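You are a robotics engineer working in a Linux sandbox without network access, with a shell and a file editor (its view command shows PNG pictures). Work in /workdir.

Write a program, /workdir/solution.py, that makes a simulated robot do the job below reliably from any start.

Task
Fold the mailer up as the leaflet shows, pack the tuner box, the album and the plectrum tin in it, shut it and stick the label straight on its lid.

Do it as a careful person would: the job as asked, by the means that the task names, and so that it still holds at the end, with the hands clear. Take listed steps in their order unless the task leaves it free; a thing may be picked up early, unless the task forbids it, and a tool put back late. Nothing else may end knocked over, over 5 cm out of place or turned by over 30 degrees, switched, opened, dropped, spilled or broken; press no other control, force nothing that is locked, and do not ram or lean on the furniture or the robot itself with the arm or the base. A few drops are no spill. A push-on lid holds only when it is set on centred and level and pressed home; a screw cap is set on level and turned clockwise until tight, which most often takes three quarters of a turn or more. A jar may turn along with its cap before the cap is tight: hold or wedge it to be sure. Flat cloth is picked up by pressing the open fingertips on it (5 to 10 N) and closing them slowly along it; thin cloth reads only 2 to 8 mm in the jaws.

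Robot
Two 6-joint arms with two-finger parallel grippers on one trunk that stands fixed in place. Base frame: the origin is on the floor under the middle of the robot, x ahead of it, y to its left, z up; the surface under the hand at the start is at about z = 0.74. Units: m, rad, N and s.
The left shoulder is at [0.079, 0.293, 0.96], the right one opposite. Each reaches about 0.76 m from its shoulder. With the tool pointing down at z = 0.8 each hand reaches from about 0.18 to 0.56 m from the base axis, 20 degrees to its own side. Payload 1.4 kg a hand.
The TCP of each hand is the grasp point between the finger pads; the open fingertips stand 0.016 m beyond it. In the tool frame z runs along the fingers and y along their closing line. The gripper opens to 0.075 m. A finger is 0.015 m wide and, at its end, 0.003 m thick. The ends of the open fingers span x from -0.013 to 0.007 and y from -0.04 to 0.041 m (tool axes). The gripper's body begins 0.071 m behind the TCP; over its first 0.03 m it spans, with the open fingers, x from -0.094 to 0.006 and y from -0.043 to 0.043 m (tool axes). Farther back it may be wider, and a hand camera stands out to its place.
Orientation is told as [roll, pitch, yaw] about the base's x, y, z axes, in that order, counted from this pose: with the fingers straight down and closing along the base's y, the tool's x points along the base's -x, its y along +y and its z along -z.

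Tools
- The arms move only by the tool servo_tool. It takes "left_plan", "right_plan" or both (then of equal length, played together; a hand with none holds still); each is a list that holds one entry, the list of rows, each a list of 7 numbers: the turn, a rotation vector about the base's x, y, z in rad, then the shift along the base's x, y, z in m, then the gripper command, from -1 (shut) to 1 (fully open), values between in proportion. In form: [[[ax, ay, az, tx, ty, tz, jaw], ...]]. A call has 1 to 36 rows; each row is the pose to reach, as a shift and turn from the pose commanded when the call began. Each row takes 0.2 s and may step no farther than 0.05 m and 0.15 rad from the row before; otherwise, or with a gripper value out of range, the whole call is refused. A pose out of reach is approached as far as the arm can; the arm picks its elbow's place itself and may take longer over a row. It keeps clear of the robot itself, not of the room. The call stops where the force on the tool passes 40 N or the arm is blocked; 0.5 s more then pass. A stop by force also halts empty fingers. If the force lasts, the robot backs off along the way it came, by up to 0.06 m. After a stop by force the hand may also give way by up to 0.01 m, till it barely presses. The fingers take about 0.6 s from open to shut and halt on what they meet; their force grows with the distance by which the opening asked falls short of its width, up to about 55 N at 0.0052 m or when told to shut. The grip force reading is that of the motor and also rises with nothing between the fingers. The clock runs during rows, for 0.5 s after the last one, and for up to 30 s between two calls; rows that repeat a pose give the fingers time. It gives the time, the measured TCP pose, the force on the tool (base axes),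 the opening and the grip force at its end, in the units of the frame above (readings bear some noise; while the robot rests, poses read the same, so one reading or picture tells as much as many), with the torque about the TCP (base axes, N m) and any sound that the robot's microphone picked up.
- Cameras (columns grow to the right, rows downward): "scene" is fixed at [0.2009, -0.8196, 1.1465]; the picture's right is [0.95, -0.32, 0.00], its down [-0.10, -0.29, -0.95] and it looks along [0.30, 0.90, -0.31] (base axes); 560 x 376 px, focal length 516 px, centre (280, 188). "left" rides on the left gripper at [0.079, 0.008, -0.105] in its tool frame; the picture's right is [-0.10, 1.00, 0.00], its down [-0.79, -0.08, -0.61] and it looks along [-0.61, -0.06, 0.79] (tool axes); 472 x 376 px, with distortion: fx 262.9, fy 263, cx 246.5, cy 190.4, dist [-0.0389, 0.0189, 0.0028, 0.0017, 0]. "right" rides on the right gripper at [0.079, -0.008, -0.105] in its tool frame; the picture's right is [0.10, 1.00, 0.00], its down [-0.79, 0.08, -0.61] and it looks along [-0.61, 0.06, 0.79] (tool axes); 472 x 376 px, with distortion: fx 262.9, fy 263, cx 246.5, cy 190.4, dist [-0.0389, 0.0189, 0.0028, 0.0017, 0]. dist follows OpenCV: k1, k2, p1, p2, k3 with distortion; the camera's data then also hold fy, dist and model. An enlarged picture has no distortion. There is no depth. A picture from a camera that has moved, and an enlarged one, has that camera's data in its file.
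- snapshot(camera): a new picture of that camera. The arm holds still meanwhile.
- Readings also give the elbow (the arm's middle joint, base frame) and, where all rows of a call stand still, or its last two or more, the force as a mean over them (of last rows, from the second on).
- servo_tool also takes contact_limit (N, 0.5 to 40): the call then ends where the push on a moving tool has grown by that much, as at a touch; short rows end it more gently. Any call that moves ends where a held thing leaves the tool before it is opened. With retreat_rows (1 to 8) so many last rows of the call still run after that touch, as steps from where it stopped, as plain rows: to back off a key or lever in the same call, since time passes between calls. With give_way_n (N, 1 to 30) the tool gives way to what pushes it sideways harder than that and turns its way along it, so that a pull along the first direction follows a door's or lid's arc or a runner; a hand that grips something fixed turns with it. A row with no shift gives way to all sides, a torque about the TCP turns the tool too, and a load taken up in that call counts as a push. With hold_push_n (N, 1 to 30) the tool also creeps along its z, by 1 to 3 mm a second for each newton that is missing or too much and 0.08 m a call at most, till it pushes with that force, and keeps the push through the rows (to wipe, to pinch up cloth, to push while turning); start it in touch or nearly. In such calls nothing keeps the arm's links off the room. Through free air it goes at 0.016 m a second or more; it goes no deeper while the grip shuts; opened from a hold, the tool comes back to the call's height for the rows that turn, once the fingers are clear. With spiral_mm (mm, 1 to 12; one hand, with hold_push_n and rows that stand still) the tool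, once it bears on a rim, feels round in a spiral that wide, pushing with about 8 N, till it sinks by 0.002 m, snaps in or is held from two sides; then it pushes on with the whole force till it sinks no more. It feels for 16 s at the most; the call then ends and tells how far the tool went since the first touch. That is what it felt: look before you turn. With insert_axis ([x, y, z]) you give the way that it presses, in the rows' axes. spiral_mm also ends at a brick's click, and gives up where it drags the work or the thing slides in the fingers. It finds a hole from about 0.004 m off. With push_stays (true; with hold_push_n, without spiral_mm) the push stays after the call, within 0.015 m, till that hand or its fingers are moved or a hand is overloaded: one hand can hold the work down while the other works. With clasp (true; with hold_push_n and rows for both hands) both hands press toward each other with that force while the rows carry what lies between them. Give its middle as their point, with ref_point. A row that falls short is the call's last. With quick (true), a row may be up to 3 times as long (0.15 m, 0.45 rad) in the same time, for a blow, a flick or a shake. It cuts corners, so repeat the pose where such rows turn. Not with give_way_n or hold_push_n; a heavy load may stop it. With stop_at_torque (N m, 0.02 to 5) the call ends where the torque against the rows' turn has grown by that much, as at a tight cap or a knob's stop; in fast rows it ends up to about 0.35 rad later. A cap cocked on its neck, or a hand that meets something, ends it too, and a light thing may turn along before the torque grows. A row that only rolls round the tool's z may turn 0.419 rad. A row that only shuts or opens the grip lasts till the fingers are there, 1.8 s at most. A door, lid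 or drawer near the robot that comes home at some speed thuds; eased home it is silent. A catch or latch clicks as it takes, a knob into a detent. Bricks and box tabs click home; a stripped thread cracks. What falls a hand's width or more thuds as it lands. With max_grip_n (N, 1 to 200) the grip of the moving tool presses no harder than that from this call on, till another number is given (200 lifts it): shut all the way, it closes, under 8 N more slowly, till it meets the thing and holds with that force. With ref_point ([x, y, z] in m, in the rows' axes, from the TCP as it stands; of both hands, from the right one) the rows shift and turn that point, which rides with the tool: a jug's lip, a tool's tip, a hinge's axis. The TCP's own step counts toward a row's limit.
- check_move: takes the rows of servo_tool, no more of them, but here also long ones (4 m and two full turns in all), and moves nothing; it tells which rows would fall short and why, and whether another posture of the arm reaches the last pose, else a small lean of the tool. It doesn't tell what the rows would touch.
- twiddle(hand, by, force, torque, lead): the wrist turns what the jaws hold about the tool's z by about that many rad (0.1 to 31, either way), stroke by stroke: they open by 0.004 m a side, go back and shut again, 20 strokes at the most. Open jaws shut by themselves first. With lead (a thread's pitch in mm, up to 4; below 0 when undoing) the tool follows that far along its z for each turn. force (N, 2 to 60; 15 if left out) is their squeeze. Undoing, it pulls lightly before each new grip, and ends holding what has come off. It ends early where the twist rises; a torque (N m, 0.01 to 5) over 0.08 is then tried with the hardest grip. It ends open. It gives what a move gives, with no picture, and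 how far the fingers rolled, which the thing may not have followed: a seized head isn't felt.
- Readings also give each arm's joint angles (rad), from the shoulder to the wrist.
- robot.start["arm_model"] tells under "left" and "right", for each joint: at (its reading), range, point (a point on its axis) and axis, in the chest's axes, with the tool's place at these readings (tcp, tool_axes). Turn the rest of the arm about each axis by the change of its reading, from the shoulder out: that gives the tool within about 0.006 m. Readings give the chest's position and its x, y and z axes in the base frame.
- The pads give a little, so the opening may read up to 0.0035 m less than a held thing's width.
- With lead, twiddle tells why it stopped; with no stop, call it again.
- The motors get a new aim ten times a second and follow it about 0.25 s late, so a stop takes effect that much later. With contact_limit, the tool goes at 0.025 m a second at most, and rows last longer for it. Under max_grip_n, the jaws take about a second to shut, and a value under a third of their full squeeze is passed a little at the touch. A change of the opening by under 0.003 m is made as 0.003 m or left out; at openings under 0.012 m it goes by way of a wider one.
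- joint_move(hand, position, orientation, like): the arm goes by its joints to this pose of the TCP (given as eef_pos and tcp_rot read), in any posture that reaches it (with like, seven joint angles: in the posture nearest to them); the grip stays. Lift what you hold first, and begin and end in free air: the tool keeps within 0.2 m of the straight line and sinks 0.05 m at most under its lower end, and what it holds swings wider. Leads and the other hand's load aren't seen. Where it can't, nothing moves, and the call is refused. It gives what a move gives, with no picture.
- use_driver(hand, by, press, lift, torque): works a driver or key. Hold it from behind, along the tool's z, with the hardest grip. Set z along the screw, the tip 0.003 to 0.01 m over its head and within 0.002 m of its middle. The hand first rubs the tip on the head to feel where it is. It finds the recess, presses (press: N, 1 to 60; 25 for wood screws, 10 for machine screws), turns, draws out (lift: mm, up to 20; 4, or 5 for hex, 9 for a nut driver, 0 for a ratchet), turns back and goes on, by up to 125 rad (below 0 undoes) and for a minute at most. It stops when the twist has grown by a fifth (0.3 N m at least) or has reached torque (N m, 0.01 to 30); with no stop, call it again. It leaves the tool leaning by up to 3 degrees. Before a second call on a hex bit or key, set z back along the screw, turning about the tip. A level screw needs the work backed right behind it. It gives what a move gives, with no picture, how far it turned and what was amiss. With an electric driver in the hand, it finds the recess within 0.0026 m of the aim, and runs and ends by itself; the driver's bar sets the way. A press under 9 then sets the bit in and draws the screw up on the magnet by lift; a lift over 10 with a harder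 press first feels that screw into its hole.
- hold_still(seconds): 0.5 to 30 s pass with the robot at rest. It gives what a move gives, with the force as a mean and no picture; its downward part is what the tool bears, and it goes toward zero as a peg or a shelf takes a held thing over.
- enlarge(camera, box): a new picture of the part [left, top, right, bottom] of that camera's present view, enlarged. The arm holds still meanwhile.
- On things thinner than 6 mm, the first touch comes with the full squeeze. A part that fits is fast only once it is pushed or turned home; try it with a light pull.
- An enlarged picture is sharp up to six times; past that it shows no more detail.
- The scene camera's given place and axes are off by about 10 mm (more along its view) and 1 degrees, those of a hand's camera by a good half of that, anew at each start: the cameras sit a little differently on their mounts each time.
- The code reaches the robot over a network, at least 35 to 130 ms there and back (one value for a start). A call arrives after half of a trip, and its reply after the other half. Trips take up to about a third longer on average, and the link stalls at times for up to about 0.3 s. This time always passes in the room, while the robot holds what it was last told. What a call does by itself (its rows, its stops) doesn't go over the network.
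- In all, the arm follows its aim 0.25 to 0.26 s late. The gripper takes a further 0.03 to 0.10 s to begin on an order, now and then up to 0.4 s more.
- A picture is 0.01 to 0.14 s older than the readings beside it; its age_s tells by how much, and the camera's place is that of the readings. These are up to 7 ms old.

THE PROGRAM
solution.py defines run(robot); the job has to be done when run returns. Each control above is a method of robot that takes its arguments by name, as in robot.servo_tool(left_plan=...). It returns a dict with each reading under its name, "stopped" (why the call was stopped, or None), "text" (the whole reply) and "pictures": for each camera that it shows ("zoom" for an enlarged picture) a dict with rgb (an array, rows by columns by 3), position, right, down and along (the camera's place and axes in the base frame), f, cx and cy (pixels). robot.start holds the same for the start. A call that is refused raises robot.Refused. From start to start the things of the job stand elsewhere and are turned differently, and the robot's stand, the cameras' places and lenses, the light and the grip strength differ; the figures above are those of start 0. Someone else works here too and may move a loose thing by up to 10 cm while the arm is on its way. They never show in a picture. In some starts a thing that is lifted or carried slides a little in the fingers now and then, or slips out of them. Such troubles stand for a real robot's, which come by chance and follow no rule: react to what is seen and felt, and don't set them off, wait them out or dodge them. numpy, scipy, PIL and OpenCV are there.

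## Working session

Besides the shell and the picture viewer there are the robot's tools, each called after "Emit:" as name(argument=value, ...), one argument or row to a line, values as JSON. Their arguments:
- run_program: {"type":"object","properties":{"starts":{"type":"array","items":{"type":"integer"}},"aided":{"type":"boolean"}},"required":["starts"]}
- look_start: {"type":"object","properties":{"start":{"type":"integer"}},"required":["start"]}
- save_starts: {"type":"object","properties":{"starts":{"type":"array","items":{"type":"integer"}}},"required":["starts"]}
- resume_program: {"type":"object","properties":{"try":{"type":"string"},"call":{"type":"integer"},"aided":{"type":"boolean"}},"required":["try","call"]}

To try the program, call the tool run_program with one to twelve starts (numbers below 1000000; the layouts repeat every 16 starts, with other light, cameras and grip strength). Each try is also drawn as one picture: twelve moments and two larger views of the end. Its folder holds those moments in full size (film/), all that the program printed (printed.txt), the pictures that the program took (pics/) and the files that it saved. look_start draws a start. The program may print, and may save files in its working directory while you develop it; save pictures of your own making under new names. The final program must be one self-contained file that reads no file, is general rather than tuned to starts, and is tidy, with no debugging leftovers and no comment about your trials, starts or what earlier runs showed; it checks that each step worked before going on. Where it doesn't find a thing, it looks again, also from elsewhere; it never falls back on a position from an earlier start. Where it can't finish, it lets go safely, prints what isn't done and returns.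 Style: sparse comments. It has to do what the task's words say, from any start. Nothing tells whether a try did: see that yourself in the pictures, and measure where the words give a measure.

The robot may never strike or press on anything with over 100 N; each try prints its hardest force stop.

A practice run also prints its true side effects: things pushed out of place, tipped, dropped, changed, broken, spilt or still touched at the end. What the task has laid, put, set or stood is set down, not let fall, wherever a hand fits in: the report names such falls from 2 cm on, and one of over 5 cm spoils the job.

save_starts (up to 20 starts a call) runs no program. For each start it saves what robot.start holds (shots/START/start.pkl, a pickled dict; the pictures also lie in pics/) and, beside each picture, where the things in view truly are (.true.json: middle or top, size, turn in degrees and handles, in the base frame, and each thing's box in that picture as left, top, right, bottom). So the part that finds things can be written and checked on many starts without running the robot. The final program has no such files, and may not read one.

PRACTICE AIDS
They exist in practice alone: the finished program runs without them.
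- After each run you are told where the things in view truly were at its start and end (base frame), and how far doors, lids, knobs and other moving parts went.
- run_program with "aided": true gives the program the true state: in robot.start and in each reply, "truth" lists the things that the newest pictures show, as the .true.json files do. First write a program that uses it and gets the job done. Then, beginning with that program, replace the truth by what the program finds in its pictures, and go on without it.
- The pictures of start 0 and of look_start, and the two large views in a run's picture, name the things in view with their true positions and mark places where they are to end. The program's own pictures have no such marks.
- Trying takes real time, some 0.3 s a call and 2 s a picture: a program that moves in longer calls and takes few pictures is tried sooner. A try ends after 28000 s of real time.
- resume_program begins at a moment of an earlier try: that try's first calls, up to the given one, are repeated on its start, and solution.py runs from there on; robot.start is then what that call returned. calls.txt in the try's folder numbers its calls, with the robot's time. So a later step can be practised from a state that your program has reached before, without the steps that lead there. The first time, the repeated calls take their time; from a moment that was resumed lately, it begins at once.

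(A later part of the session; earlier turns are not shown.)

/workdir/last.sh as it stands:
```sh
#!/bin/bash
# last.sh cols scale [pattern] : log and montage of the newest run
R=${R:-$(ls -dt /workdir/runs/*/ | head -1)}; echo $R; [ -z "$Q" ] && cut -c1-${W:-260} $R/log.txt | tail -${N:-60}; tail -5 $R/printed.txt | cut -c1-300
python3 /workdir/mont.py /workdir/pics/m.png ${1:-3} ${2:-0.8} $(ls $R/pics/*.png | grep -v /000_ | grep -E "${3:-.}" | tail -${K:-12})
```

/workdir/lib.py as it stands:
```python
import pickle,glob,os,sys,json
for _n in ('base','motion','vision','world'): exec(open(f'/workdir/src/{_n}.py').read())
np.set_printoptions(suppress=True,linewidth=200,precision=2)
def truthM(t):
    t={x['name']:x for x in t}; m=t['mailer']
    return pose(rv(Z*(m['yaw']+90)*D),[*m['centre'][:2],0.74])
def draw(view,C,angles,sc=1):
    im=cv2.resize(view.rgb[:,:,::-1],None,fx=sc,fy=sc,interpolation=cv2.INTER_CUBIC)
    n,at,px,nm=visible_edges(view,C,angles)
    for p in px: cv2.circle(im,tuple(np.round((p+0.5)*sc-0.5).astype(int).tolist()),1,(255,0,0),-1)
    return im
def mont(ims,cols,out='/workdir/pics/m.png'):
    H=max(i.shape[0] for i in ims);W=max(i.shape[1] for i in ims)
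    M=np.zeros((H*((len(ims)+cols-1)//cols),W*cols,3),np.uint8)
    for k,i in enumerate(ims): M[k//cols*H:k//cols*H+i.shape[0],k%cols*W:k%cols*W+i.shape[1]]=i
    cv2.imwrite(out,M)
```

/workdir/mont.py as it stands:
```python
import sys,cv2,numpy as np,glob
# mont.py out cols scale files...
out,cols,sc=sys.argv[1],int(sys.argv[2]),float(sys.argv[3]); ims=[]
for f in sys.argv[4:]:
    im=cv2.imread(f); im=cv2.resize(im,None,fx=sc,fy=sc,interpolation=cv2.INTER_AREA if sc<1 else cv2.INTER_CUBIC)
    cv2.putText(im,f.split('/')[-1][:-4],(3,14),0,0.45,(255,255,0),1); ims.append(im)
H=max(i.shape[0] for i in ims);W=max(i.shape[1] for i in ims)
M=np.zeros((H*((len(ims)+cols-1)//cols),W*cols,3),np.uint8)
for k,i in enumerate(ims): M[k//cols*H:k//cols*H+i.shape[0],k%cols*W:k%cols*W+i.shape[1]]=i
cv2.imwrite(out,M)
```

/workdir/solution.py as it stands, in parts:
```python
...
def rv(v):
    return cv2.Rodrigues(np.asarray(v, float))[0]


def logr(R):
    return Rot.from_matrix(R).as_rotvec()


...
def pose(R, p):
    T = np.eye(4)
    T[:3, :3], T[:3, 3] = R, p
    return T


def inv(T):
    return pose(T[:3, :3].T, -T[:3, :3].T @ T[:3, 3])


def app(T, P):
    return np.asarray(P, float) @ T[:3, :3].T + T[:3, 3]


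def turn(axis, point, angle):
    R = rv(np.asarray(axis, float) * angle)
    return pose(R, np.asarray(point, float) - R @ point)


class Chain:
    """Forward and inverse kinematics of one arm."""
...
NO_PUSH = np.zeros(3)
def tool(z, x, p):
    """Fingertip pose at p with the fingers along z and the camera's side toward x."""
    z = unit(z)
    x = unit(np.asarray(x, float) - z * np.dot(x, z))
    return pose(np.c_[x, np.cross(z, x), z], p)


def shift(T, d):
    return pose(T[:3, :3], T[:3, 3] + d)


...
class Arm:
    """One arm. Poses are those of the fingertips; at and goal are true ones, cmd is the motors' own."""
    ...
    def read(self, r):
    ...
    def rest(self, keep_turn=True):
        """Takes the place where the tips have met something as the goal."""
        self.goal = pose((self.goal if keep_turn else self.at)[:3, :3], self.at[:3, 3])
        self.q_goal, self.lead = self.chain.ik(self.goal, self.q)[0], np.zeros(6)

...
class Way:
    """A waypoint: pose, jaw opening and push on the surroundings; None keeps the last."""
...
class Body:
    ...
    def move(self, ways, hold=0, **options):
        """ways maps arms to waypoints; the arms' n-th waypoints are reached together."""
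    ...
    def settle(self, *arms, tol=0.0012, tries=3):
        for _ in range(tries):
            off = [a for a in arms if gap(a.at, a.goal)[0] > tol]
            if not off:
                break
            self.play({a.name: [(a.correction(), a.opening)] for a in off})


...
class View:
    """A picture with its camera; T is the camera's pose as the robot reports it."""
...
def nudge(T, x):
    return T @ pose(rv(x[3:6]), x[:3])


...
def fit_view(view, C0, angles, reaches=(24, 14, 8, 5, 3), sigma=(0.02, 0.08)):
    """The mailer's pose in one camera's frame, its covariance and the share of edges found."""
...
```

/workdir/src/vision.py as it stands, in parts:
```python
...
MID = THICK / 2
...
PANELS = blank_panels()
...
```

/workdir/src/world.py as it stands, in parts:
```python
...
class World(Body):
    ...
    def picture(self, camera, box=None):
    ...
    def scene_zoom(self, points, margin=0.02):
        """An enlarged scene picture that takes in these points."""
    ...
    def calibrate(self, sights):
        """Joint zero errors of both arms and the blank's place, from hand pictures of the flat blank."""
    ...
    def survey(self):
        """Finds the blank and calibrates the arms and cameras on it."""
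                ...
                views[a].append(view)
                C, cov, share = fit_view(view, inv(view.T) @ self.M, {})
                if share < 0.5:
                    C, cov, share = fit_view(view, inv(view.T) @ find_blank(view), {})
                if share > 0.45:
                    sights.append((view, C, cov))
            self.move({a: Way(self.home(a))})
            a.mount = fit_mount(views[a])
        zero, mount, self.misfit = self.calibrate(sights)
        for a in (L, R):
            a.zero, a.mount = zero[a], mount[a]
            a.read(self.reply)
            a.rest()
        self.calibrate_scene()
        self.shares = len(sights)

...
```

View /workdir/start0/pics/000_scene.png

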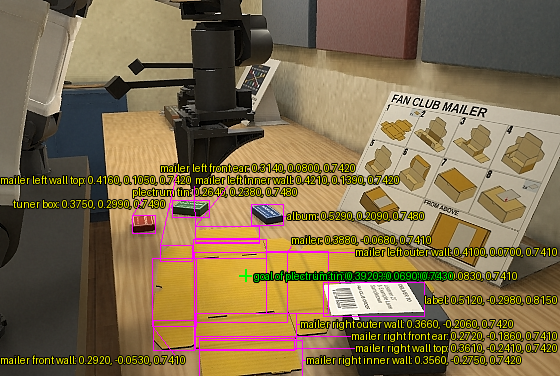

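```bash
cd /workdir && ls shots/4 shots/4/pics; cat shots/4/pics/000_scene.true.json | python3 -c "import json,sys; d=json.load(sys.stdin); [print(x) for x in d]"; ls runs/012_start4 runs/012_start4/pics; cat runs/012_start4/log.txt | cut -c1-250
```

```text
shots/4:
pics
start.pkl

shots/4/pics:
000_left.json
000_left.png
000_left.true.json
000_right.json
000_right.png
000_right.true.json
000_scene.json
000_scene.png
000_scene.true.json
time_s
things
runs/012_start4:
calls.txt
film
film.png
log.txt
pics
printed.txt
shot001.pkl
shot002.pkl
shot003.pkl
shot004.pkl
shot005.pkl
shot006.pkl
shot007.pkl
shot008.pkl
shot009.pkl
solution.py

runs/012_start4/pics:
000_left.json
000_left.png
000_right.json
000_right.png
000_scene.json
000_scene.png
014_zoom.json
014_zoom.png
016_zoom.json
016_zoom.png
019_zoom.json
019_zoom.png
029_zoom.json
029_zoom.png
031_zoom.json
031_zoom.png
033_zoom.json
033_zoom.png
043_zoom.json
043_zoom.png
045_zoom.json
045_zoom.png
047_zoom.json
047_zoom.png
 l goal [12.4 42.   9.5] at [ 9.1 45.   6.8] cmd [-36.  93. -44.] rot [ 0.7  0.9 -0.5] F [ 2.4 -0.5 18.1] w 0.0 
side r goal [   2.2 -236.6   10.3] at [   2.2 -236.6   10.3] cmd [  -8. -240.  -10.] rot [-0.3 -0.8  0.5] F [-1.6  0.5  6.7] w 0.0304 
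 r goal [   3.  -227.2   14.8] at [   1.9 -217.1   19.4] cmd [  -4. -192.   21.] rot [ 3.1  0.6 -1.9] F [-2.6 -3.9 -0.3] w 0.0298 
5 r goal [   1.9 -215.5   30. ] at [  -3.4 -183.5   36. ] cmd [   2. -176.   55.] rot [6.3 1.8 0.1] F [ 0.8  0.6 -1.2] w 0.0301 
     {} [([0.417, 0.001, 0.741], -85.0, 0)]
20 r goal [   1.9 -205.2   60.6] at [  -4.7 -173.3   60.7] cmd [   1. -170.   79.] rot [6.3 2.2 0.1] F [-0.7  0.3 -0.6] w 0.0301 
     {} [([0.417, 0.001, 0.741], -85.0, 0)]
    released {} [([0.417, 0.001, 0.741], -85.0, 0)]
front closed r goal [-141.1  -32.9    6.6] at [-141.1  -32.9    6.6] cmd [-150.  -39.  -15.] rot [ 0.4 -0.1 -0.4] F [-1.6  0.9 11. ] w 0.0 
 r goal [-134.2  -35.9    8.1] at [-103.9  -24.7   15.9] cmd [-92. -22.  23.] rot [ 2.  -6.6 -0.8] F [ 0.7  0.5 -0.2] w 0.0 
8 r goal [-101.3  -24.7   20.6] at [-54.3  -3.4  51.7] cmd [-51.  -8.  53.] rot [  4.8 -10.6  -0.4] F [-1.9 -1.2  1.8] w 0.0 
     {} [([0.417, 0.001, 0.741], -85.0, 0)]
30 r goal [-90.9 -24.7  31. ] at [-52.8  -8.3  55.1] cmd [-54. -11.  51.] rot [ 4.2 -8.4 -0.2] F [-0.9 -0.7  0.7] w 0.0 
     {} [([0.417, 0.001, 0.741], -85.0, 0)]
    released {} [([0.417, 0.001, 0.741], -85.0, 0)]
front open r goal [-120.5  -37.8   10.1] at [-120.5  -37.8   10.1] cmd [-120.  -45.   -7.] rot [-0.5  0.1 -0.7] F [-2.3  0.2  8.3] w 0.04 
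 r goal [-113.9  -38.5   11.4] at [-84.2 -29.   19.1] cmd [-70. -24.  27.] rot [ 1.6 -6.4 -0.7] F [ 0.1 -0.2  0. ] w 0.04 
8 r goal [-45.  -11.6  42. ] at [-45.  -11.6  42. ] cmd [-45. -12.  42.] rot [0. 0. 0.] F [-1.5 -1.2  1.5] w 0.04  right hand out of reach, approached as far as the arm can: row 1 (row 1: the arm would meet the other arm; short by 0.014 m and 0.017 r
     {} [([0.417, 0.001, 0.741], -85.0, 0)]
30 r goal [-48.7 -16.3  36.6] at [-48.7 -16.3  36.6] cmd [-49. -16.  37.] rot [0. 0. 0.] F [-1.1 -1.8 -0.5] w 0.04  right hand out of reach, approached as far as the arm can: row 1 (row 1: the arm would meet the other arm; short by 0.005 m and 0.035 
     {} [([0.417, 0.001, 0.741], -85.0, 0)]
    released {} [([0.417, 0.001, 0.741], -85.0, 0)]
```

```bash
cd /workdir && df -h . | tail -1 && cat runs/012_start4/calls.txt | head -12 && cat > src/dev.py <<'EOF'


import pickle, base64, zlib, copy
np.set_printoptions(suppress=True,linewidth=200)
_f=[]
def log(*a):
    if not _f: _f.append(open('log.txt','w'))
    _f[0].write(' '.join(map(str,a))+'\n'); _f[0].flush()
SHORT={'front wall':'front','back wall':'back','lid':'lid','tuck flap':'tuck'}
for _s in ('left','right'):
    for _a,_b in (('outer wall','outer'),('wall top','top'),('inner wall','inner'),('front ear','fear'),('back ear','bear'),('lid wing','wing'),('wing','wing')):
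        SHORT[_s+' '+_a]=_b+'_'+_s[0]
def tangles(truth):
    return {SHORT.get(t['name'][7:],t['name'][7:]):t['now'] for t in truth or [] if 'now' in t}
def truthM(t):
    t={x['name']:x for x in t}; m=t['mailer']
    return pose(rv(Z*(m['yaw']+90)*D),[*m['centre'][:2],0.74])
class Tap:
    def __init__(s,robot,n=0): s.r=robot; s.n=n; s.start=robot.start; s.Refused=robot.Refused; s.truth=robot.start.get('truth'); s.b=None; s.keep=True; s.time=0
    def __getattr__(s,k):
        f=getattr(s.r,k)
        def g(**kw):
            r=f(**kw); s.n+=1
            s.truth=r.get('truth',s.truth); s.time=r.get('time_s',s.time)
            if r.get('stopped'): log('  !! call',s.n,'stopped:',str(r['stopped'])[:150])
            for l in r['text'].split('\n'):
                if any(w in l.lower() for w in('sound','heard','click','thud','out of reach')) and k!='check_move': log('  !! call',s.n,l[:200])
            if r.get('pictures') and s.keep and k in('snapshot','enlarge'):
                pickle.dump(dict(n=s.n,kw=kw,pic=next(iter(r['pictures'].values())),truth=r.get('truth'),state=state_of(s.b) if s.b else None),open('shot%04d.pkl'%s.n,'wb'))
            return r
        return g
def plain(o):
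    if isinstance(o,View): return ('View',{k:(v.name if k=='arm' and v else v) for k,v in o.__dict__.items() if k not in('rgb','im','yellow','blocked')})
    return o
def state_of(b):
    d={k:plain(v) for k,v in b.__dict__.items() if k not in('robot','arms','left','right','reply','sights')}
    d['reply']={k:v for k,v in b.reply.items() if k not in('pictures','truth')}
    d['arms']={h:dict(a.__dict__,chain=a.chain.__dict__) for h,a in b.arms.items()}
    d['n']=getattr(b.robot,'n',0)
    return copy.deepcopy(d)
def restore(d,robot=None,cls=None):
    cls=cls or globals().get('Job',World)
    b=cls.__new__(cls); b.__dict__.update(d); b.arms={}
    for h,x in d['arms'].items():
        a=Arm.__new__(Arm); a.__dict__.update(x); a.chain=Chain.__new__(Chain); a.chain.__dict__.update(x['chain']); b.arms[h]=a
    b.left,b.right=b.arms['left'],b.arms['right']
    for k,v in d.items():
        if isinstance(v,tuple) and v and isinstance(v[0],str) and v[0]=='View':
            w=View.__new__(View); w.__dict__.update(v[1]); w.arm=b.arms.get(w.arm); setattr(b,k,w)
    if robot is not None: b.robot=Tap(robot,d['n']); b.robot.b=b
    return b
def begin(robot):
    if 'STATE' in globals(): return restore(pickle.loads(zlib.decompress(base64.b64decode(STATE))),robot)
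    t=Tap(robot); t.b=globals().get('Job',World)(t); return t.b
def save(b,name):
    pickle.dump(state_of(b),open(name+'.state','wb')); log('== saved',name,'call',b.robot.n,'t',b.robot.time)
def tshow(b,tag=''):
    t=b.robot.truth or []
    log('   ',b.robot.n,tag,{k:v for k,v in tangles(t).items() if abs(v)>0.4},*[(x['centre'],x['yaw'],x['tilt']) for x in t if x['name']=='mailer'])
def mshow(b,a,tag=''):
    M=b.M; f=lambda T:(app(inv(M),T[:3,3])*1000).round(1)
    log(b.robot.n,tag,a.name[0],'goal',f(a.goal),'at',f(a.at),'rot',(M[:3,:3].T@logr(a.at[:3,:3]@a.goal[:3,:3].T)/D).round(1),'F',(M[:3,:3].T@a.force).round(1),'w',a.width,{k:v for k,v in tangles(b.robot.truth).items() if abs(v)>0.4})
def zoom(b,P,w=0.2,tag=''):
    v=b.scene_zoom([app(b.M,P)],w/3); tshow(b,tag); return v
EOF
cat > mk.sh <<'EOF'
#!/bin/bash
# mk.sh exp.py [runs/NNN_startS/name.state]
cd /workdir; cat $(cat srcs) $1 > solution.py
if [ -n "$2" ]; then python3 -c "
import base64,zlib,pickle,sys
d=open('$2','rb').read(); print('STATE=',repr(base64.b64encode(zlib.compress(d)).decode())); print('resume at call',pickle.loads(d)['n'],file=sys.stderr)" >> solution.py; fi
python3 -m py_compile /workdir/solution.py
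EOF
python3 - <<'EOF'
import re
s=open('/workdir/src/world.py').read()
s=s.replace("        zero, mount, self.misfit = self.calibrate(sights)","        self.sights = sights\n        zero, mount, self.misfit = self.calibrate(sights)")
open('/workdir/src/world.py','w').write(s)
EOF
cat > exp/e10.py <<'EOF'
def seen(b,a,tag='seen'):
    v=b.picture(a.name); C,cov,sh=fit_view(v,inv(v.T)@b.M,b.angles,(10,6,3))
    T=inv(C)@inv(nudge(v.on_hand,a.mount)); A=inv(b.M)@a.at
    log('   ',tag,round(sh,2),(T[:3,3]*1000).round(1),'at',(A[:3,3]*1000).round(1),'rot',(logr(T[:3,:3]@A[:3,:3].T)/D).round(1)); return b.M[:3,:3]@(T[:3,3]-A[:3,3])
def press(b,a,T,f):
    b.move({a:[Way(shift(T,0.015*Z)),Way(shift(T,-0.003*Z),speed=0.005)]})
    a.rest(); b.move({a:Way(push=-f*Z)})
def trial(b,a,tilt,op,N,angs,out,edge,hinge,along,x,name,follow=0,down=7):
    M=b.M; R=M[:3,:3]; P=np.array(out)*(edge-0.03)+along+0.02*Z; out=R@out; ax=np.cross(out,Z)
    T=tool(-Z*np.cos(tilt*D)-out*np.sin(tilt*D),R@x,[0,0,0]); y=T[:3,1]*np.sign(T[:3,1]@out)
    lead=-y*0.003 if op==0 else y*op/2
    E=M[:3,3]+out*edge+R@along
    T[:3,3]=E+out*0.005-lead+Z*0.001
    b.move({a:[Way(shift(a.goal,0.04*Z),push=NO_PUSH),Way(shift(T,0.08*Z),op),Way(shift(T,0.015*Z))]}); b.settle(a,tries=2,tol=0.002)
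    e=seen(b,a); T=shift(T,-e)
    b.move({a:Way(shift(T,0.008*Z))}); b.settle(a)
    b.move({a:Way(shift(T,-0.003*Z),speed=0.003)}); a.rest(); mshow(b,a,name)
    b.move({a:Way(push=-down*Z)}); mshow(b,a,'down'); seen(b,a)
    b.move({a:Way(shift(a.goal,-0.005*out),push=-down*Z-(down+N)*0.8*out,speed=0.003)}); mshow(b,a,'in'); a.rest(); seen(b,a)
    zoom(b,P,0.15)
    b.move({a:Way(push=-1*Z-N*out)}); mshow(b,a,'ease')
    T=a.goal; H=M[:3,3]+out*hinge
    for grp in angs:
        ws=[]
        for t in grp:
            G=turn(ax,H,t*D); c=T[:3,3]+lead; Rr=rv(ax*t*D*follow)
            ws.append(Way(pose(Rr@T[:3,:3],app(G,c)-Rr@lead),push=G[:3,:3]@(-N*out),speed=0.005))
        b.move({a:ws}); mshow(b,a,grp[-1])
        zoom(b,P,0.15)
    b.move({a:[Way(push=NO_PUSH),Way(shift(a.goal,0.02*out+0.005*Z))]},hold=3)
    zoom(b,P,0.15,'released')
def run(robot):
    b=begin(robot); b.survey(); L,Rr=b.left,b.right
    pickle.dump([(plain(v),C,cov) for v,C,cov in b.sights],open('sights.pkl','wb'))
    save(b,'survey'); M=b.M
    T=M@tool([0,-0.6,-1],[-0.1,1,0],[0.02,0.02,0.003])
    b.move({L:Way(shift(T,0.1*Z),0),Rr:Way(tool(-Z,-Y,[0.3,-0.2,0.9]))}); press(b,L,T,22); mshow(b,L); save(b,'held')
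    trial(b,Rr,10,0.04,8,[[1,2,3,4],[6,8,10,12],[16,20,25,30]],-X,0.129,0.0665,[0,-0.035,0],-Y,'front open',0.3)
    trial(b,Rr,20,0.03,5,[[1,2,3,4],[6,8,10,12],[16,20,25,30]],-Y,0.240,0.108,[0,0,0],-X,'side')
EOF
./mk.sh exp/e10.py
```

```text
/dev/vda        252G  1.6G   80G   2% /
1 4.3 s servo_tool
2 6.3 s servo_tool
3 8.1 s servo_tool
4 12.5 s servo_tool
5 13.2 s servo_tool
6 14.0 s servo_tool
7 15.4 s servo_tool
8 16.6 s servo_tool
9 17.6 s servo_tool
10 18.9 s servo_tool
11 19.0 s enlarge
12 21.1 s servo_tool
```

Emit:
run_program(
  starts=[4],
  aided=true,
)

```text
start 4: the program ran to its end; ended at 95 s after 77 calls; force stops 0; side effects: ml box is still touched; picture: runs/014_start4/film.png
truly, at the start (base frame, m): mailer middle [0.417, 0.002, 0.741], turned -85.0 degrees; tuner box middle [0.536, 0.285, 0.749], turned -3.0 degrees; mailer inside top [0.421, 0.002, 0.743], turned -85.0 degrees; album middle [0.648, 0.322, 0.748], turned 68.0 degrees; plectrum tin middle [0.404, 0.314, 0.748], turned 26.0 degrees; label middle [0.591, -0.22, 0.815], turned -90.0 degrees; mailer right front ear middle [0.332, -0.141, 0.741], turned to -0.0 degrees (shut 90.0, open 0.0); mailer front wall middle [0.32, -0.007, 0.741], turned to 0.0 degrees (shut 90.0, open 0.0); mailer right outer wall middle [0.429, -0.138, 0.741], turned to 0.0 degrees (shut 90.0, open 0.0); mailer right wall top middle [0.432, -0.173, 0.741], turned to 0.0 degrees (shut 90.0, open 0.0); mailer right inner wall middle [0.434, -0.207, 0.741], turned to 0.0 degrees (shut 90.0, open 0.0); mailer left front ear middle [0.309, 0.128, 0.741], turned to -0.0 degrees (shut 90.0, open 0.0); mailer right back ear middle [0.525, -0.125, 0.741], turned to 0.0 degrees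 (shut 90.0, open 0.0); mailer back wall middle [0.515, 0.01, 0.741], turned to -0.0 degrees (shut 90.0, open 0.0); mailer left outer wall middle [0.405, 0.141, 0.741], turned to 0.0 degrees (shut 90.0, open 0.0); mailer left wall top middle [0.403, 0.176, 0.741], turned to 0.0 degrees (shut 90.0, open 0.0)
truly, at the end (base frame, m): mailer middle [0.419, 0.002, 0.741], turned -85.0 degrees; tuner box middle [0.536, 0.285, 0.749], turned -3.0 degrees; mailer inside top [0.423, 0.002, 0.743], turned -85.0 degrees; album middle [0.648, 0.322, 0.748], turned 68.0 degrees; plectrum tin middle [0.404, 0.314, 0.748], turned 26.0 degrees; label middle [0.591, -0.22, 0.815], turned -90.0 degrees; mailer back wall middle [0.517, 0.011, 0.741], turned to 0.0 degrees (shut 90.0, open 0.0); mailer right inner wall middle [0.439, -0.206, 0.742], turned to -0.0 degrees (shut 90.0, open 0.0); mailer right wall top middle [0.436, -0.172, 0.742], turned to -0.0 degrees (shut 90.0, open 0.0); mailer left outer wall middle [0.406, 0.141, 0.742], turned to 0.4 degrees (shut 90.0, open 0.0); mailer front wall middle [0.322, -0.007, 0.742], turned to 0.1 degrees (shut 90.0, open 0.0); mailer left back ear middle [0.503, 0.146, 0.742], turned to 0.0 degrees (shut 90.0, open 0.0); mailer right outer wall middle [0.433, -0.137, 0.742], turned to 0.0 degrees (shut 90.0, open 0.0); mailer left wall top middle [0.402, 0.176, 0.742], turned to -0.0 degrees (shut 90.0, open 0.0); mailer left front ear middle [0.31, 0.127, 0.742], turned to 0.0 degrees (shut 90.0, open 0.0); mailer right front ear middle [0.336, -0.141, 0.742], turned to 0.0 degrees (shut 90.0, open 0.0)
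truly, parts that move: mailer right front ear turns from 90 (shut) to 0 (open) degrees: -0 at the start, -0 to -0 on the way, 0 at the end; mailer front wall turns from 90 (shut) to 0 (open) degrees: 0 at the start, 0 to 10.2 on the way, 0.1 at the end; mailer right outer wall turns from 90 (shut) to 0 (open) degrees: 0 at the start, 0 to 0 on the way, 0 at the end; mailer right wall top turns from 90 (shut) to 0 (open) degrees: 0 at the start, 0 to 0 on the way, -0 at the end; mailer right inner wall turns from 90 (shut) to 0 (open) degrees: 0 at the start, 0 to 0 on the way, -0 at the end; mailer left front ear turns from 90 (shut) to 0 (open) degrees: -0 at the start, -0 to -0 on the way, 0 at the end; mailer right back ear turns from 90 (shut) to 0 (open) degrees: 0 at the start, 0 to 0 on the way, 0 at the end; mailer back wall turns from 90 (shut) to 0 (open) degrees: -0 at the start, -0 to -0 on the way, 0 at the end
```

```bash
cd /workdir && ./last.sh 3 0.8 zoom
```

```text
/workdir/runs/014_start4/
== saved survey call 31 t 49.4
34  l goal [17.1 20.5  4.5] at [11.7 24.9 -1.7] rot [ 1.   1.1 -0.8] F [ 0.9 -1.  18.5] w 0.0 {}
== saved held call 34 t 58.2
    seen 0.89 [-110.6  -34.4   14.3] at [-114.3  -34.8   18.4] rot [-1.4  0.2  0. ]
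42 front open r goal [-121.9  -38.1    3.1] at [-121.9  -38.1    3.1] rot [-0.7  0.6  0.4] F [-0.6 -0.3  3. ] w 0.04 {}
43 down r goal [-121.9  -38.1    3.1] at [-122.9  -37.3    1.9] rot [-0.4  0.8  0.5] F [0.6 1.6 7.2] w 0.04 {}
    seen 0.75 [-118.1  -38.    -0.4] at [-122.9  -37.3    1.9] rot [-1.8  0.2  0.3]
45 in r goal [-116.9  -38.1    3.1] at [-108.2  -40.8    3.1] rot [-0.8 -1.6  0.5] F [-9.6 -2.1  4.6] w 0.0406 {}
    seen 0.83 [-108.   -36.4   -0.5] at [-108.2  -40.8    3.1] rot [0.1 0.1 0.7]
    47  {} ([0.417, 0.002, 0.741], -85.0, 0)
48 ease r goal [-108.2  -40.8    3.1] at [-105.6  -42.     4. ] rot [-0.8 -1.7  0.5] F [-7.6 -1.5  0. ] w 0.0406 {'outer_l': 0.5}
  !! call 49 right hand out of reach, approached as far as the arm can: row 2 (row 2: the arm would meet the other arm; short by 0.006 m and 0.017 rad)
49 4 r goal [-105.7  -42.2    4.4] at [-105.7  -42.2    4.4] rot [0. 0. 0.] F [-8.1 -1.  -1.1] w 0.0406 {'front': 1.0}
    50  {'front': 1.0} ([0.419, 0.002, 0.741], -85.0, 0)
  !! call 51 right hand out of reach, approached as far as the arm can: row 1 (row 1: the arm would meet the other arm; short by 0.022 m and 0.052 rad)
51 12 r goal [-105.7  -42.2    4.4] at [-105.7  -42.2    4.4] rot [0. 0. 0.] F [-8.1 -1.1 -0.9] w 0.0406 {'front': 1.0}
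    52  {'front': 1.0} ([0.419, 0.002, 0.741], -85.0, 0)
  !! call 53 right hand out of reach, approached as far as the arm can: row 1 (row 1: the arm would meet the other arm; short by 0.03 m and 0.052 rad)
53 30 r goal [-105.1  -41.7    5.6] at [-105.1  -41.7    5.6] rot [0. 0. 0.] F [-7.2 -1.5 -1.9] w 0.0406 {'front': 1.1}
    54  {'front': 1.1} ([0.419, 0.002, 0.741], -85.0, 0)
    56 released {'front': 10.2} ([0.419, 0.002, 0.741], -85.0, 0)
  !! call 57 right hand out of reach, approached as far as the arm can: row 3 (row 3: the arm would meet the other arm; short by 0.003 m and 0.035 rad)
    seen 0.54 [-76.1 -15.9  86.8] at [-75.8 -16.9  80. ] rot [-2.9 -0.1 -0.1]
63 side r goal [  -2.5 -235.     2.8] at [  -2.5 -235.     2.8] rot [-0.6  0.6  0.2] F [-2.7 -0.3  4.3] w 0.0304 {}
64 down r goal [  -2.5 -235.     2.8] at [  -2.9 -237.6    2.7] rot [-0.9  0.7  0.2] F [-2.2  1.   2.6] w 0.0301 {}
    seen 0.7 [  -4.1 -232.     5.8] at [  -2.9 -237.6    2.7] rot [ 1.2 -0.1 -0.8]
66 in r goal [  -2.5 -230.     2.8] at [  -3.2 -223.9    5. ] rot [ 0.6  1.2 -0.6] F [ 0.7 -5.2  0.2] w 0.0307 {}
    seen 0.72 [  -4.2 -223.8    6.9] at [  -3.2 -223.9    5. ] rot [ 0.5 -0.1 -1.4]
    68  {} ([0.419, 0.002, 0.741], -85.0, 0)
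69 ease r goal [  -3.2 -223.9    5. ] at [  -3.1 -220.5    8.4] rot [ 1.3  1.4 -0.7] F [ 0.2 -0.2 -0.3] w 0.0304 {}
70 4 r goal [  -3.2 -223.6   14.1] at [  -3.3 -210.    22.2] rot [ 3.1  2.2 -0.8] F [ 0.1  0.6 -1.5] w 0.0304 {}
    71  {} ([0.419, 0.002, 0.741], -85.0, 0)
72 12 r goal [  -3.2 -221.1   32.1] at [  -3.  -207.3   39. ] rot [ 3.1  2.5 -1.2] F [ 0.4 -0.5 -1.8] w 0.0304 {}
    73  {} ([0.419, 0.002, 0.741], -85.0, 0)
74 30 r goal [  -3.2 -206.5   70. ] at [  -3.1 -194.2   74.8] rot [ 3.   2.3 -0.9] F [-0.5 -0.4 -2.3] w 0.0304 {}
    75  {} ([0.419, 0.002, 0.741], -85.0, 0)
    77 released {} ([0.419, 0.002, 0.741], -85.0, 0)
```

View /workdir/pics/m.png

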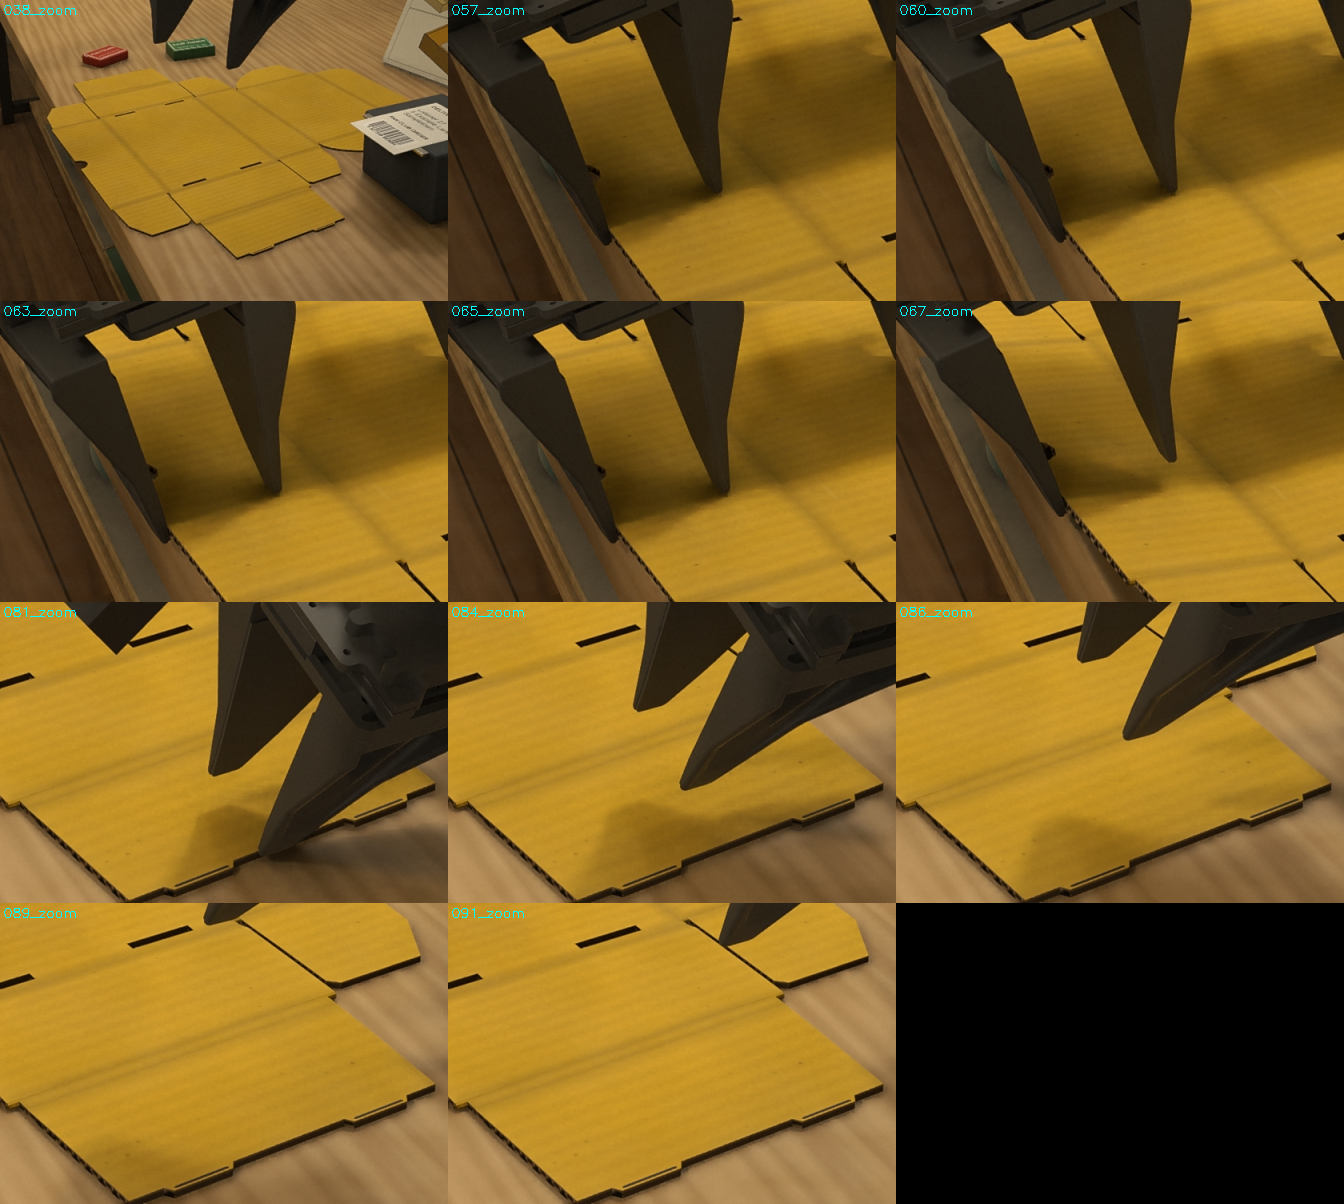

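```bash
cd /workdir && cat > top.py <<'EOF'
exec(open('lib.py').read())
ims=[]
S=400
def px(P): P=np.array(P); return np.round(np.c_[(0.6-P[:,1])*S*0.9,(0.9-P[:,0])*S*0.9]*16).astype(np.int32)
for s in range(16):
    T={}
    for c in ('scene','left','right'):
        for t in json.load(open(f'shots/{s}/pics/000_{c}.true.json'))['things']: T[t['name']]=t
    M=truthM(list(T.values())); im=np.full((330,432,3),255,np.uint8)
    for p in PANELS.values(): cv2.polylines(im,[px(app(M,np.c_[p[3],0*p[3][:,0]]))],True,(0,150,200),1,cv2.LINE_AA,4)
    for n,c in (('tuner box',(0,150,0)),('album',(200,0,0)),('plectrum tin',(0,0,200)),('label',(0,0,0))):
        if n not in T: continue
        t=T[n]; a,b=np.array(t['size'][:2])/2; R=pose(rv(Z*t['yaw']*D),t['centre'])
        cv2.polylines(im,[px(app(R,[(a,b,0),(-a,b,0),(-a,-b,0),(a,-b,0)]))],True,c,2,cv2.LINE_AA,4)
        if n=='label': cv2.polylines(im,[px(app(R,[(.06,.085,0),(-.06,.085,0),(-.06,-.033,0),(.06,-.033,0)]))],True,(99,99,99),1,cv2.LINE_AA,4)
    for y in (0.293,-0.293): cv2.circle(im,tuple((px([[0.079,y]])[0]//16).tolist()),8,(0,0,0),1)
    cv2.polylines(im,[px([[0.213,0.5],[0.213,-0.5]])],False,(200,200,200),1,cv2.LINE_AA,4)
    cv2.putText(im,f"{s} {M[0,3]:.2f} {M[1,3]:.2f} {T['mailer']['yaw']+90:.0f}",(5,15),0,0.5,(0,0,0)); cv2.rectangle(im,(0,0),(431,329),(0,0,0))
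    ims.append(im)
mont(ims,4)
print(T['label'],T['mailer'])
EOF
python3 top.py
```

```text
{'name': 'label', 'centre': [0.528, -0.445, 0.815], 'size': [0.076, 0.114, 0.0], 'yaw': -85.0, 'tilt': 0, 'foot_top_z': [0.814, 0.816], 'box': [-1, 176, 81, 243]} {'name': 'mailer', 'centre': [0.325, -0.094, 0.741], 'size': [0.216, 0.133, 0.003], 'yaw': -110.0, 'tilt': 0, 'foot_top_z': [0.74, 0.743], 'box': [216, -7, 457, 147]}
```

View /workdir/pics/m.png

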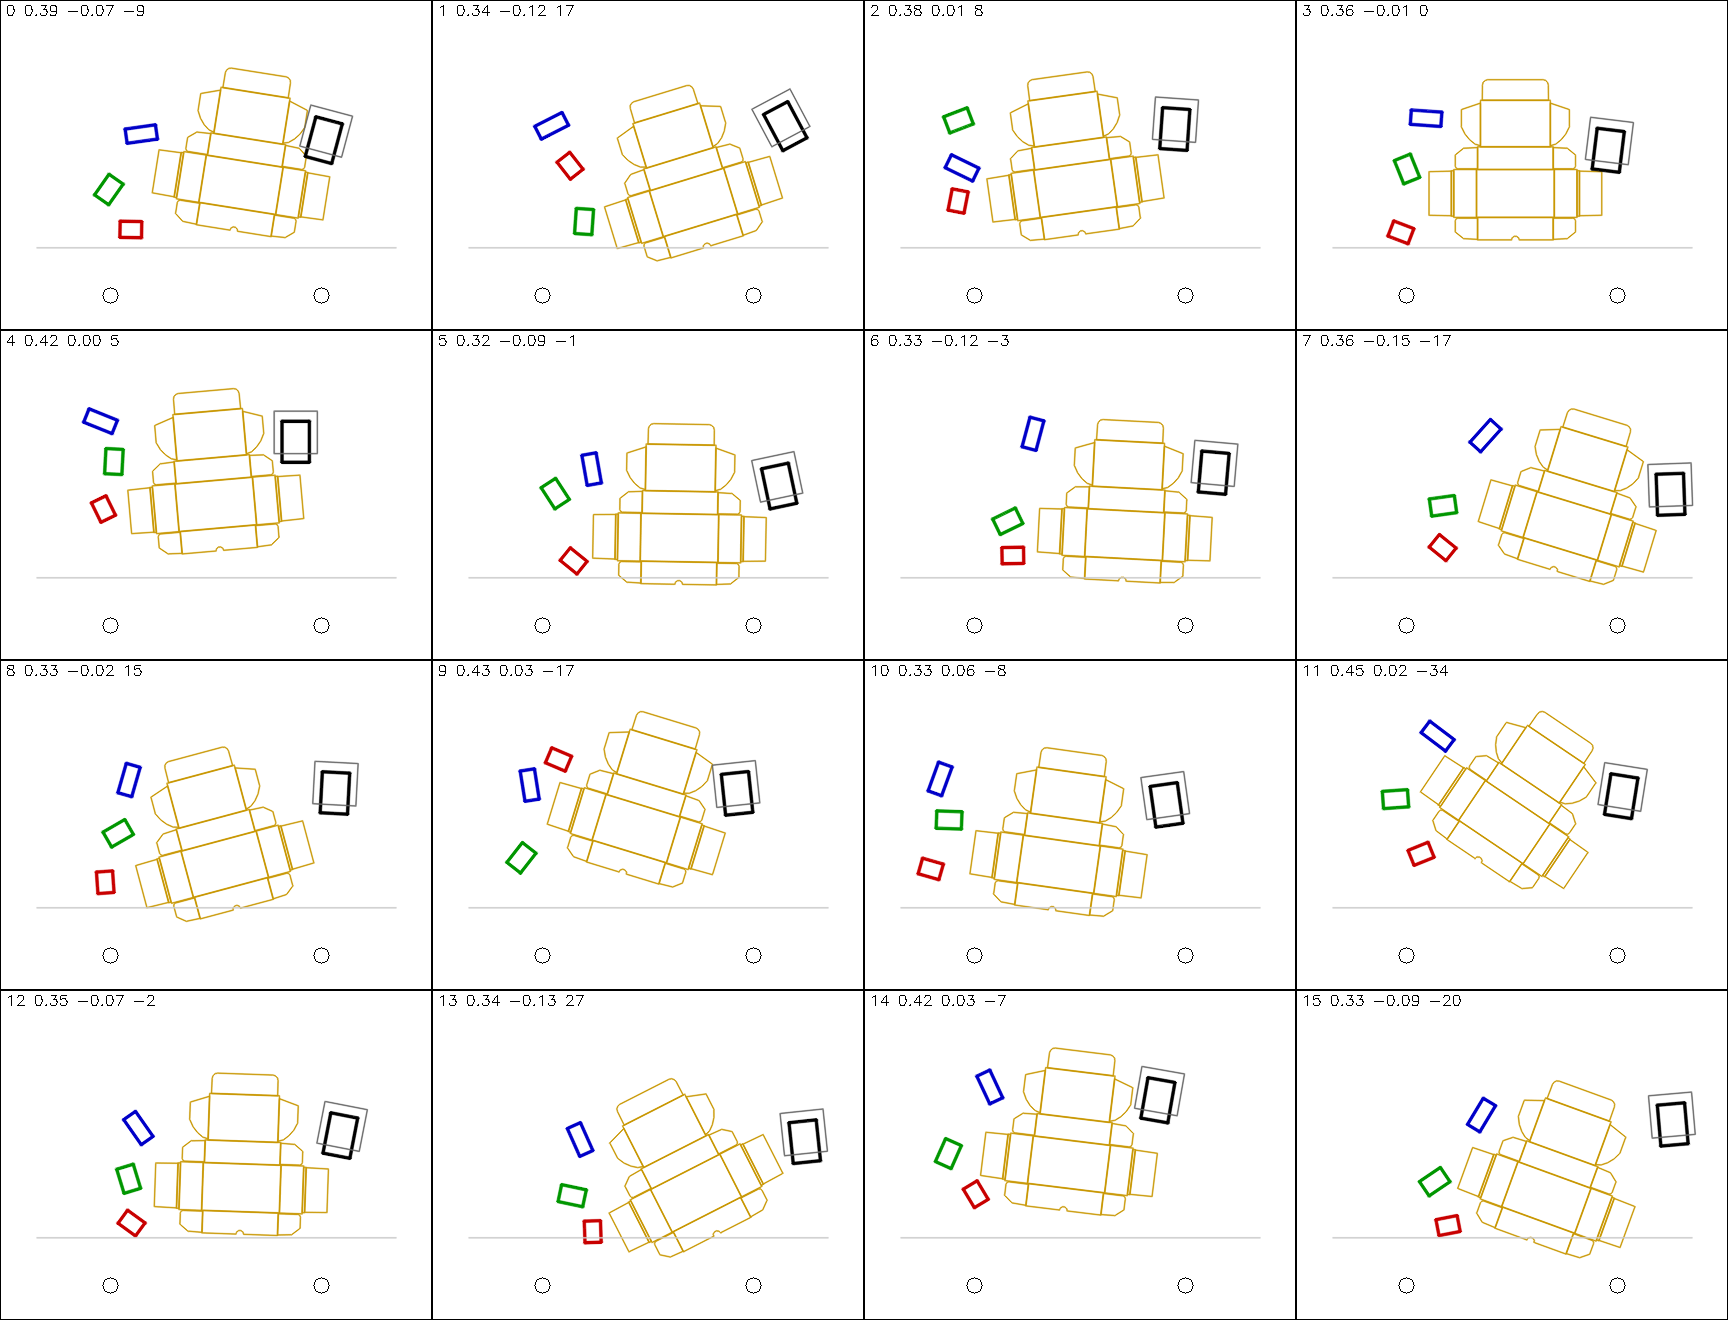

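```bash
cd /workdir && cat > exp/common.py <<'EOF'
def seen(b,a,tag='seen'):
    v=b.picture(a.name); C,cov,sh=fit_view(v,inv(v.T)@b.M,b.angles,(10,6,3))
    T=inv(C)@inv(nudge(v.on_hand,a.mount)); A=inv(b.M)@a.at
    log('   ',tag,round(sh,2),(T[:3,3]*1000).round(1),'at',(A[:3,3]*1000).round(1),'rot',(logr(T[:3,:3]@A[:3,:3].T)/D).round(1)); return b.M[:3,:3]@(T[:3,3]-A[:3,3])
def press(b,a,T,f):
    b.move({a:[Way(shift(T,0.015*Z)),Way(shift(T,-0.003*Z),speed=0.005)]})
    a.rest(); b.move({a:Way(push=-f*Z)})
def engage(b,a,tilt,op,N,out,edge,along,x,down=10):
    M=b.M; R=M[:3,:3]; out=R@out
    T=tool(-Z*np.cos(tilt*D)-out*np.sin(tilt*D),R@x,[0,0,0]); y=T[:3,1]*np.sign(T[:3,1]@out)
    lead=-y*0.003 if op==0 else y*op/2
    E=M[:3,3]+out*edge+R@along
    T[:3,3]=E+out*0.005-lead+Z*0.001
    b.move({a:[Way(shift(T,0.08*Z),op),Way(shift(T,0.015*Z))]}); b.settle(a,tries=2,tol=0.002)
    e=seen(b,a); T=shift(T,-e)
    b.move({a:Way(shift(T,0.008*Z))}); b.settle(a)
    b.move({a:Way(shift(T,-0.004*Z),speed=0.003)}); a.rest(); mshow(b,a,'land')
    b.move({a:[Way(push=-down*Z),Way(shift(a.goal,-0.005*out),push=-down*Z-(down+N)*0.7*out,speed=0.003)]}); mshow(b,a,'in'); a.rest(); seen(b,a)
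    return lead
EOF
cat > exp/e11.py <<'EOF'
def run(robot):
    b=begin(robot); L,a=b.left,b.right; M=b.M; R=M[:3,:3]
    T=M@tool([0,-0.7,-1],[-1,0,0],[0.02,0.07,0.003])
    b.move({L:Way(shift(T,0.1*Z),0),a:Way(tool(-Z,-Y,[0.3,-0.2,0.9]))}); press(b,L,T,22); mshow(b,L); save(b,'held')
    N=8; lead=engage(b,a,8,0.045,N,-X,0.129,[0,-0.06,0],-Y)
    out=-R[:,0]; ax=np.cross(out,Z); H=app(M,[-0.0665,0,MID]); T=a.goal; c=T[:3,3]+lead
    zoom(b,[-0.06,-0.03,0.03],0.3)
    def at(t,dr=0,N=0):
        G=turn(ax,H,t*D); return Way(shift(T,app(G,c-out*dr)-c),push=G[:3,:3]@(-N*out),speed=0.005)
    b.move({a:[Way(push=-2*Z-N*out)]+[at(t,0,N) for t in (2,4,6,9,12,15)]}); mshow(b,a,15)
    b.move({a:[at(t,0,N) for t in (20,25,30)]}); mshow(b,a,30)
    b.move({a:[at(t,0,N*0.7) for t in (35,40,45)]}); mshow(b,a,45); zoom(b,[-0.06,-0.03,0.03],0.3)
    b.move({a:[at(t,0,N*0.4) for t in (50,55,60)]}); mshow(b,a,60)
    b.move({a:[at(65,0.005),at(70,0.012),at(70,0.018)]}); mshow(b,a,70); zoom(b,[-0.06,-0.03,0.03],0.3); save(b,'up')
    last=70
    for top,back in ((70,20),(90,35),(120,60),(150,75)):
        b.move({a:[at(t,0.018) for t in np.arange(last,top+1,5)]}); mshow(b,a,('top',top))
        b.move({a:[at(t,0.018) for t in np.arange(top,back-1,-5)]},hold=3); mshow(b,a,('back',back)); last=back
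        robot.hold_still(seconds=5); b.robot.n+=1; zoom(b,[-0.06,-0.03,0.03],0.3)
EOF
cat exp/common.py exp/e11.py > exp/x.py; ./mk.sh exp/x.py runs/014_start4/survey.state; sed -n 29,33p runs/014_start4/calls.txt
```

```text
29 46.1 s snapshot
30 49.4 s servo_tool
31 50.7 s enlarge
32 54.0 s servo_tool
33 56.0 s servo_toolresume at call 31
```

Emit:
resume_program(
  try="014_start4",
  call=31,
  aided=true,
)

```text
start 4: the program ran to its end; ended at 128 s after 36 calls; force stops 0; side effects: ml box is still touched; picture: runs/015_start4/film.png
truly, at the start (base frame, m): mailer middle [0.417, 0.002, 0.741], turned -85.0 degrees; tuner box middle [0.536, 0.285, 0.749], turned -3.0 degrees; mailer inside top [0.421, 0.002, 0.743], turned -85.0 degrees; album middle [0.648, 0.322, 0.748], turned 68.0 degrees; plectrum tin middle [0.404, 0.314, 0.748], turned 26.0 degrees; label middle [0.591, -0.22, 0.815], turned -90.0 degrees; mailer right front ear middle [0.332, -0.141, 0.741], turned to -0.0 degrees (shut 90.0, open 0.0); mailer front wall middle [0.32, -0.007, 0.741], turned to 0.0 degrees (shut 90.0, open 0.0); mailer right outer wall middle [0.429, -0.138, 0.741], turned to 0.0 degrees (shut 90.0, open 0.0); mailer right wall top middle [0.432, -0.173, 0.741], turned to 0.0 degrees (shut 90.0, open 0.0); mailer right inner wall middle [0.434, -0.207, 0.741], turned to 0.0 degrees (shut 90.0, open 0.0); mailer left front ear middle [0.309, 0.128, 0.741], turned to -0.0 degrees (shut 90.0, open 0.0); mailer right back ear middle [0.525, -0.125, 0.741], turned to 0.0 degrees (shut 90.0, open 0.0); mailer back wall middle [0.515, 0.01, 0.741], turned to -0.0 degrees (shut 90.0, open 0.0); mailer left outer wall middle [0.405, 0.141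, 0.741], turned to 0.0 degrees (shut 90.0, open 0.0); mailer left wall top middle [0.403, 0.176, 0.741], turned to 0.0 degrees (shut 90.0, open 0.0)
truly, at the end (base frame, m): mailer middle [0.424, 0.0, 0.741], turned -82.0 degrees; mailer inside top [0.428, 0.001, 0.743], turned -82.0 degrees; album middle [0.648, 0.322, 0.748], turned 68.0 degrees; plectrum tin middle [0.404, 0.314, 0.748], turned 26.0 degrees; label middle [0.591, -0.22, 0.815], turned -90.0 degrees; mailer left outer wall middle [0.405, 0.139, 0.742], turned to 0.0 degrees (shut 90.0, open 0.0); mailer front wall middle [0.327, -0.013, 0.742], turned to 0.0 degrees (shut 90.0, open 0.0); mailer right front ear middle [0.347, -0.147, 0.742], turned to 0.1 degrees (shut 90.0, open 0.0); mailer left back ear middle [0.501, 0.147, 0.742], turned to 0.1 degrees (shut 90.0, open 0.0); mailer left wall top middle [0.4, 0.174, 0.742], turned to -0.0 degrees (shut 90.0, open 0.0); mailer right outer wall middle [0.444, -0.138, 0.742], turned to 0.0 degrees (shut 90.0, open 0.0); mailer back wall middle [0.521, 0.014, 0.741], turned to 0.0 degrees (shut 90.0, open 0.0); mailer left front ear middle [0.31, 0.12, 0.742], turned to 0.1 degrees (shut 90.0, open 0.0); mailer left inner wall middle [0.395, 0.207, 0.742], turned to -0.0 degrees (shut 90.0, open 0.0); mailer right wall top middle [0.449, -0.173, 0.742], turned to -0.0 degrees (shut 90.0, open 0.0); mailer right inner wall middle [0.454, -0.207, 0.742], turned to -0.0 degrees (shut 90.0, open 0.0)
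truly, parts that move: mailer right front ear turns from 90 (shut) to 0 (open) degrees: -0 at the start, -0 to 0.2 on the way, 0.1 at the end; mailer front wall turns from 90 (shut) to 0 (open) degrees: 0 at the start, 0 to 1 on the way, 0 at the end; mailer right outer wall turns from 90 (shut) to 0 (open) degrees: 0 at the start, 0 to 0.2 on the way, 0 at the end; mailer right wall top turns from 90 (shut) to 0 (open) degrees: 0 at the start, 0 to 0 on the way, -0 at the end; mailer right inner wall turns from 90 (shut) to 0 (open) degrees: 0 at the start, 0 to 0 on the way, -0 at the end; mailer left front ear turns from 90 (shut) to 0 (open) degrees: -0 at the start, -0 to 0.1 on the way, 0.1 at the end; mailer right back ear turns from 90 (shut) to 0 (open) degrees: 0 at the start, 0 to 0 on the way, 0 at the end; mailer back wall turns from 90 (shut) to 0 (open) degrees: -0 at the start, -0 to -0 on the way, 0 at the end
```

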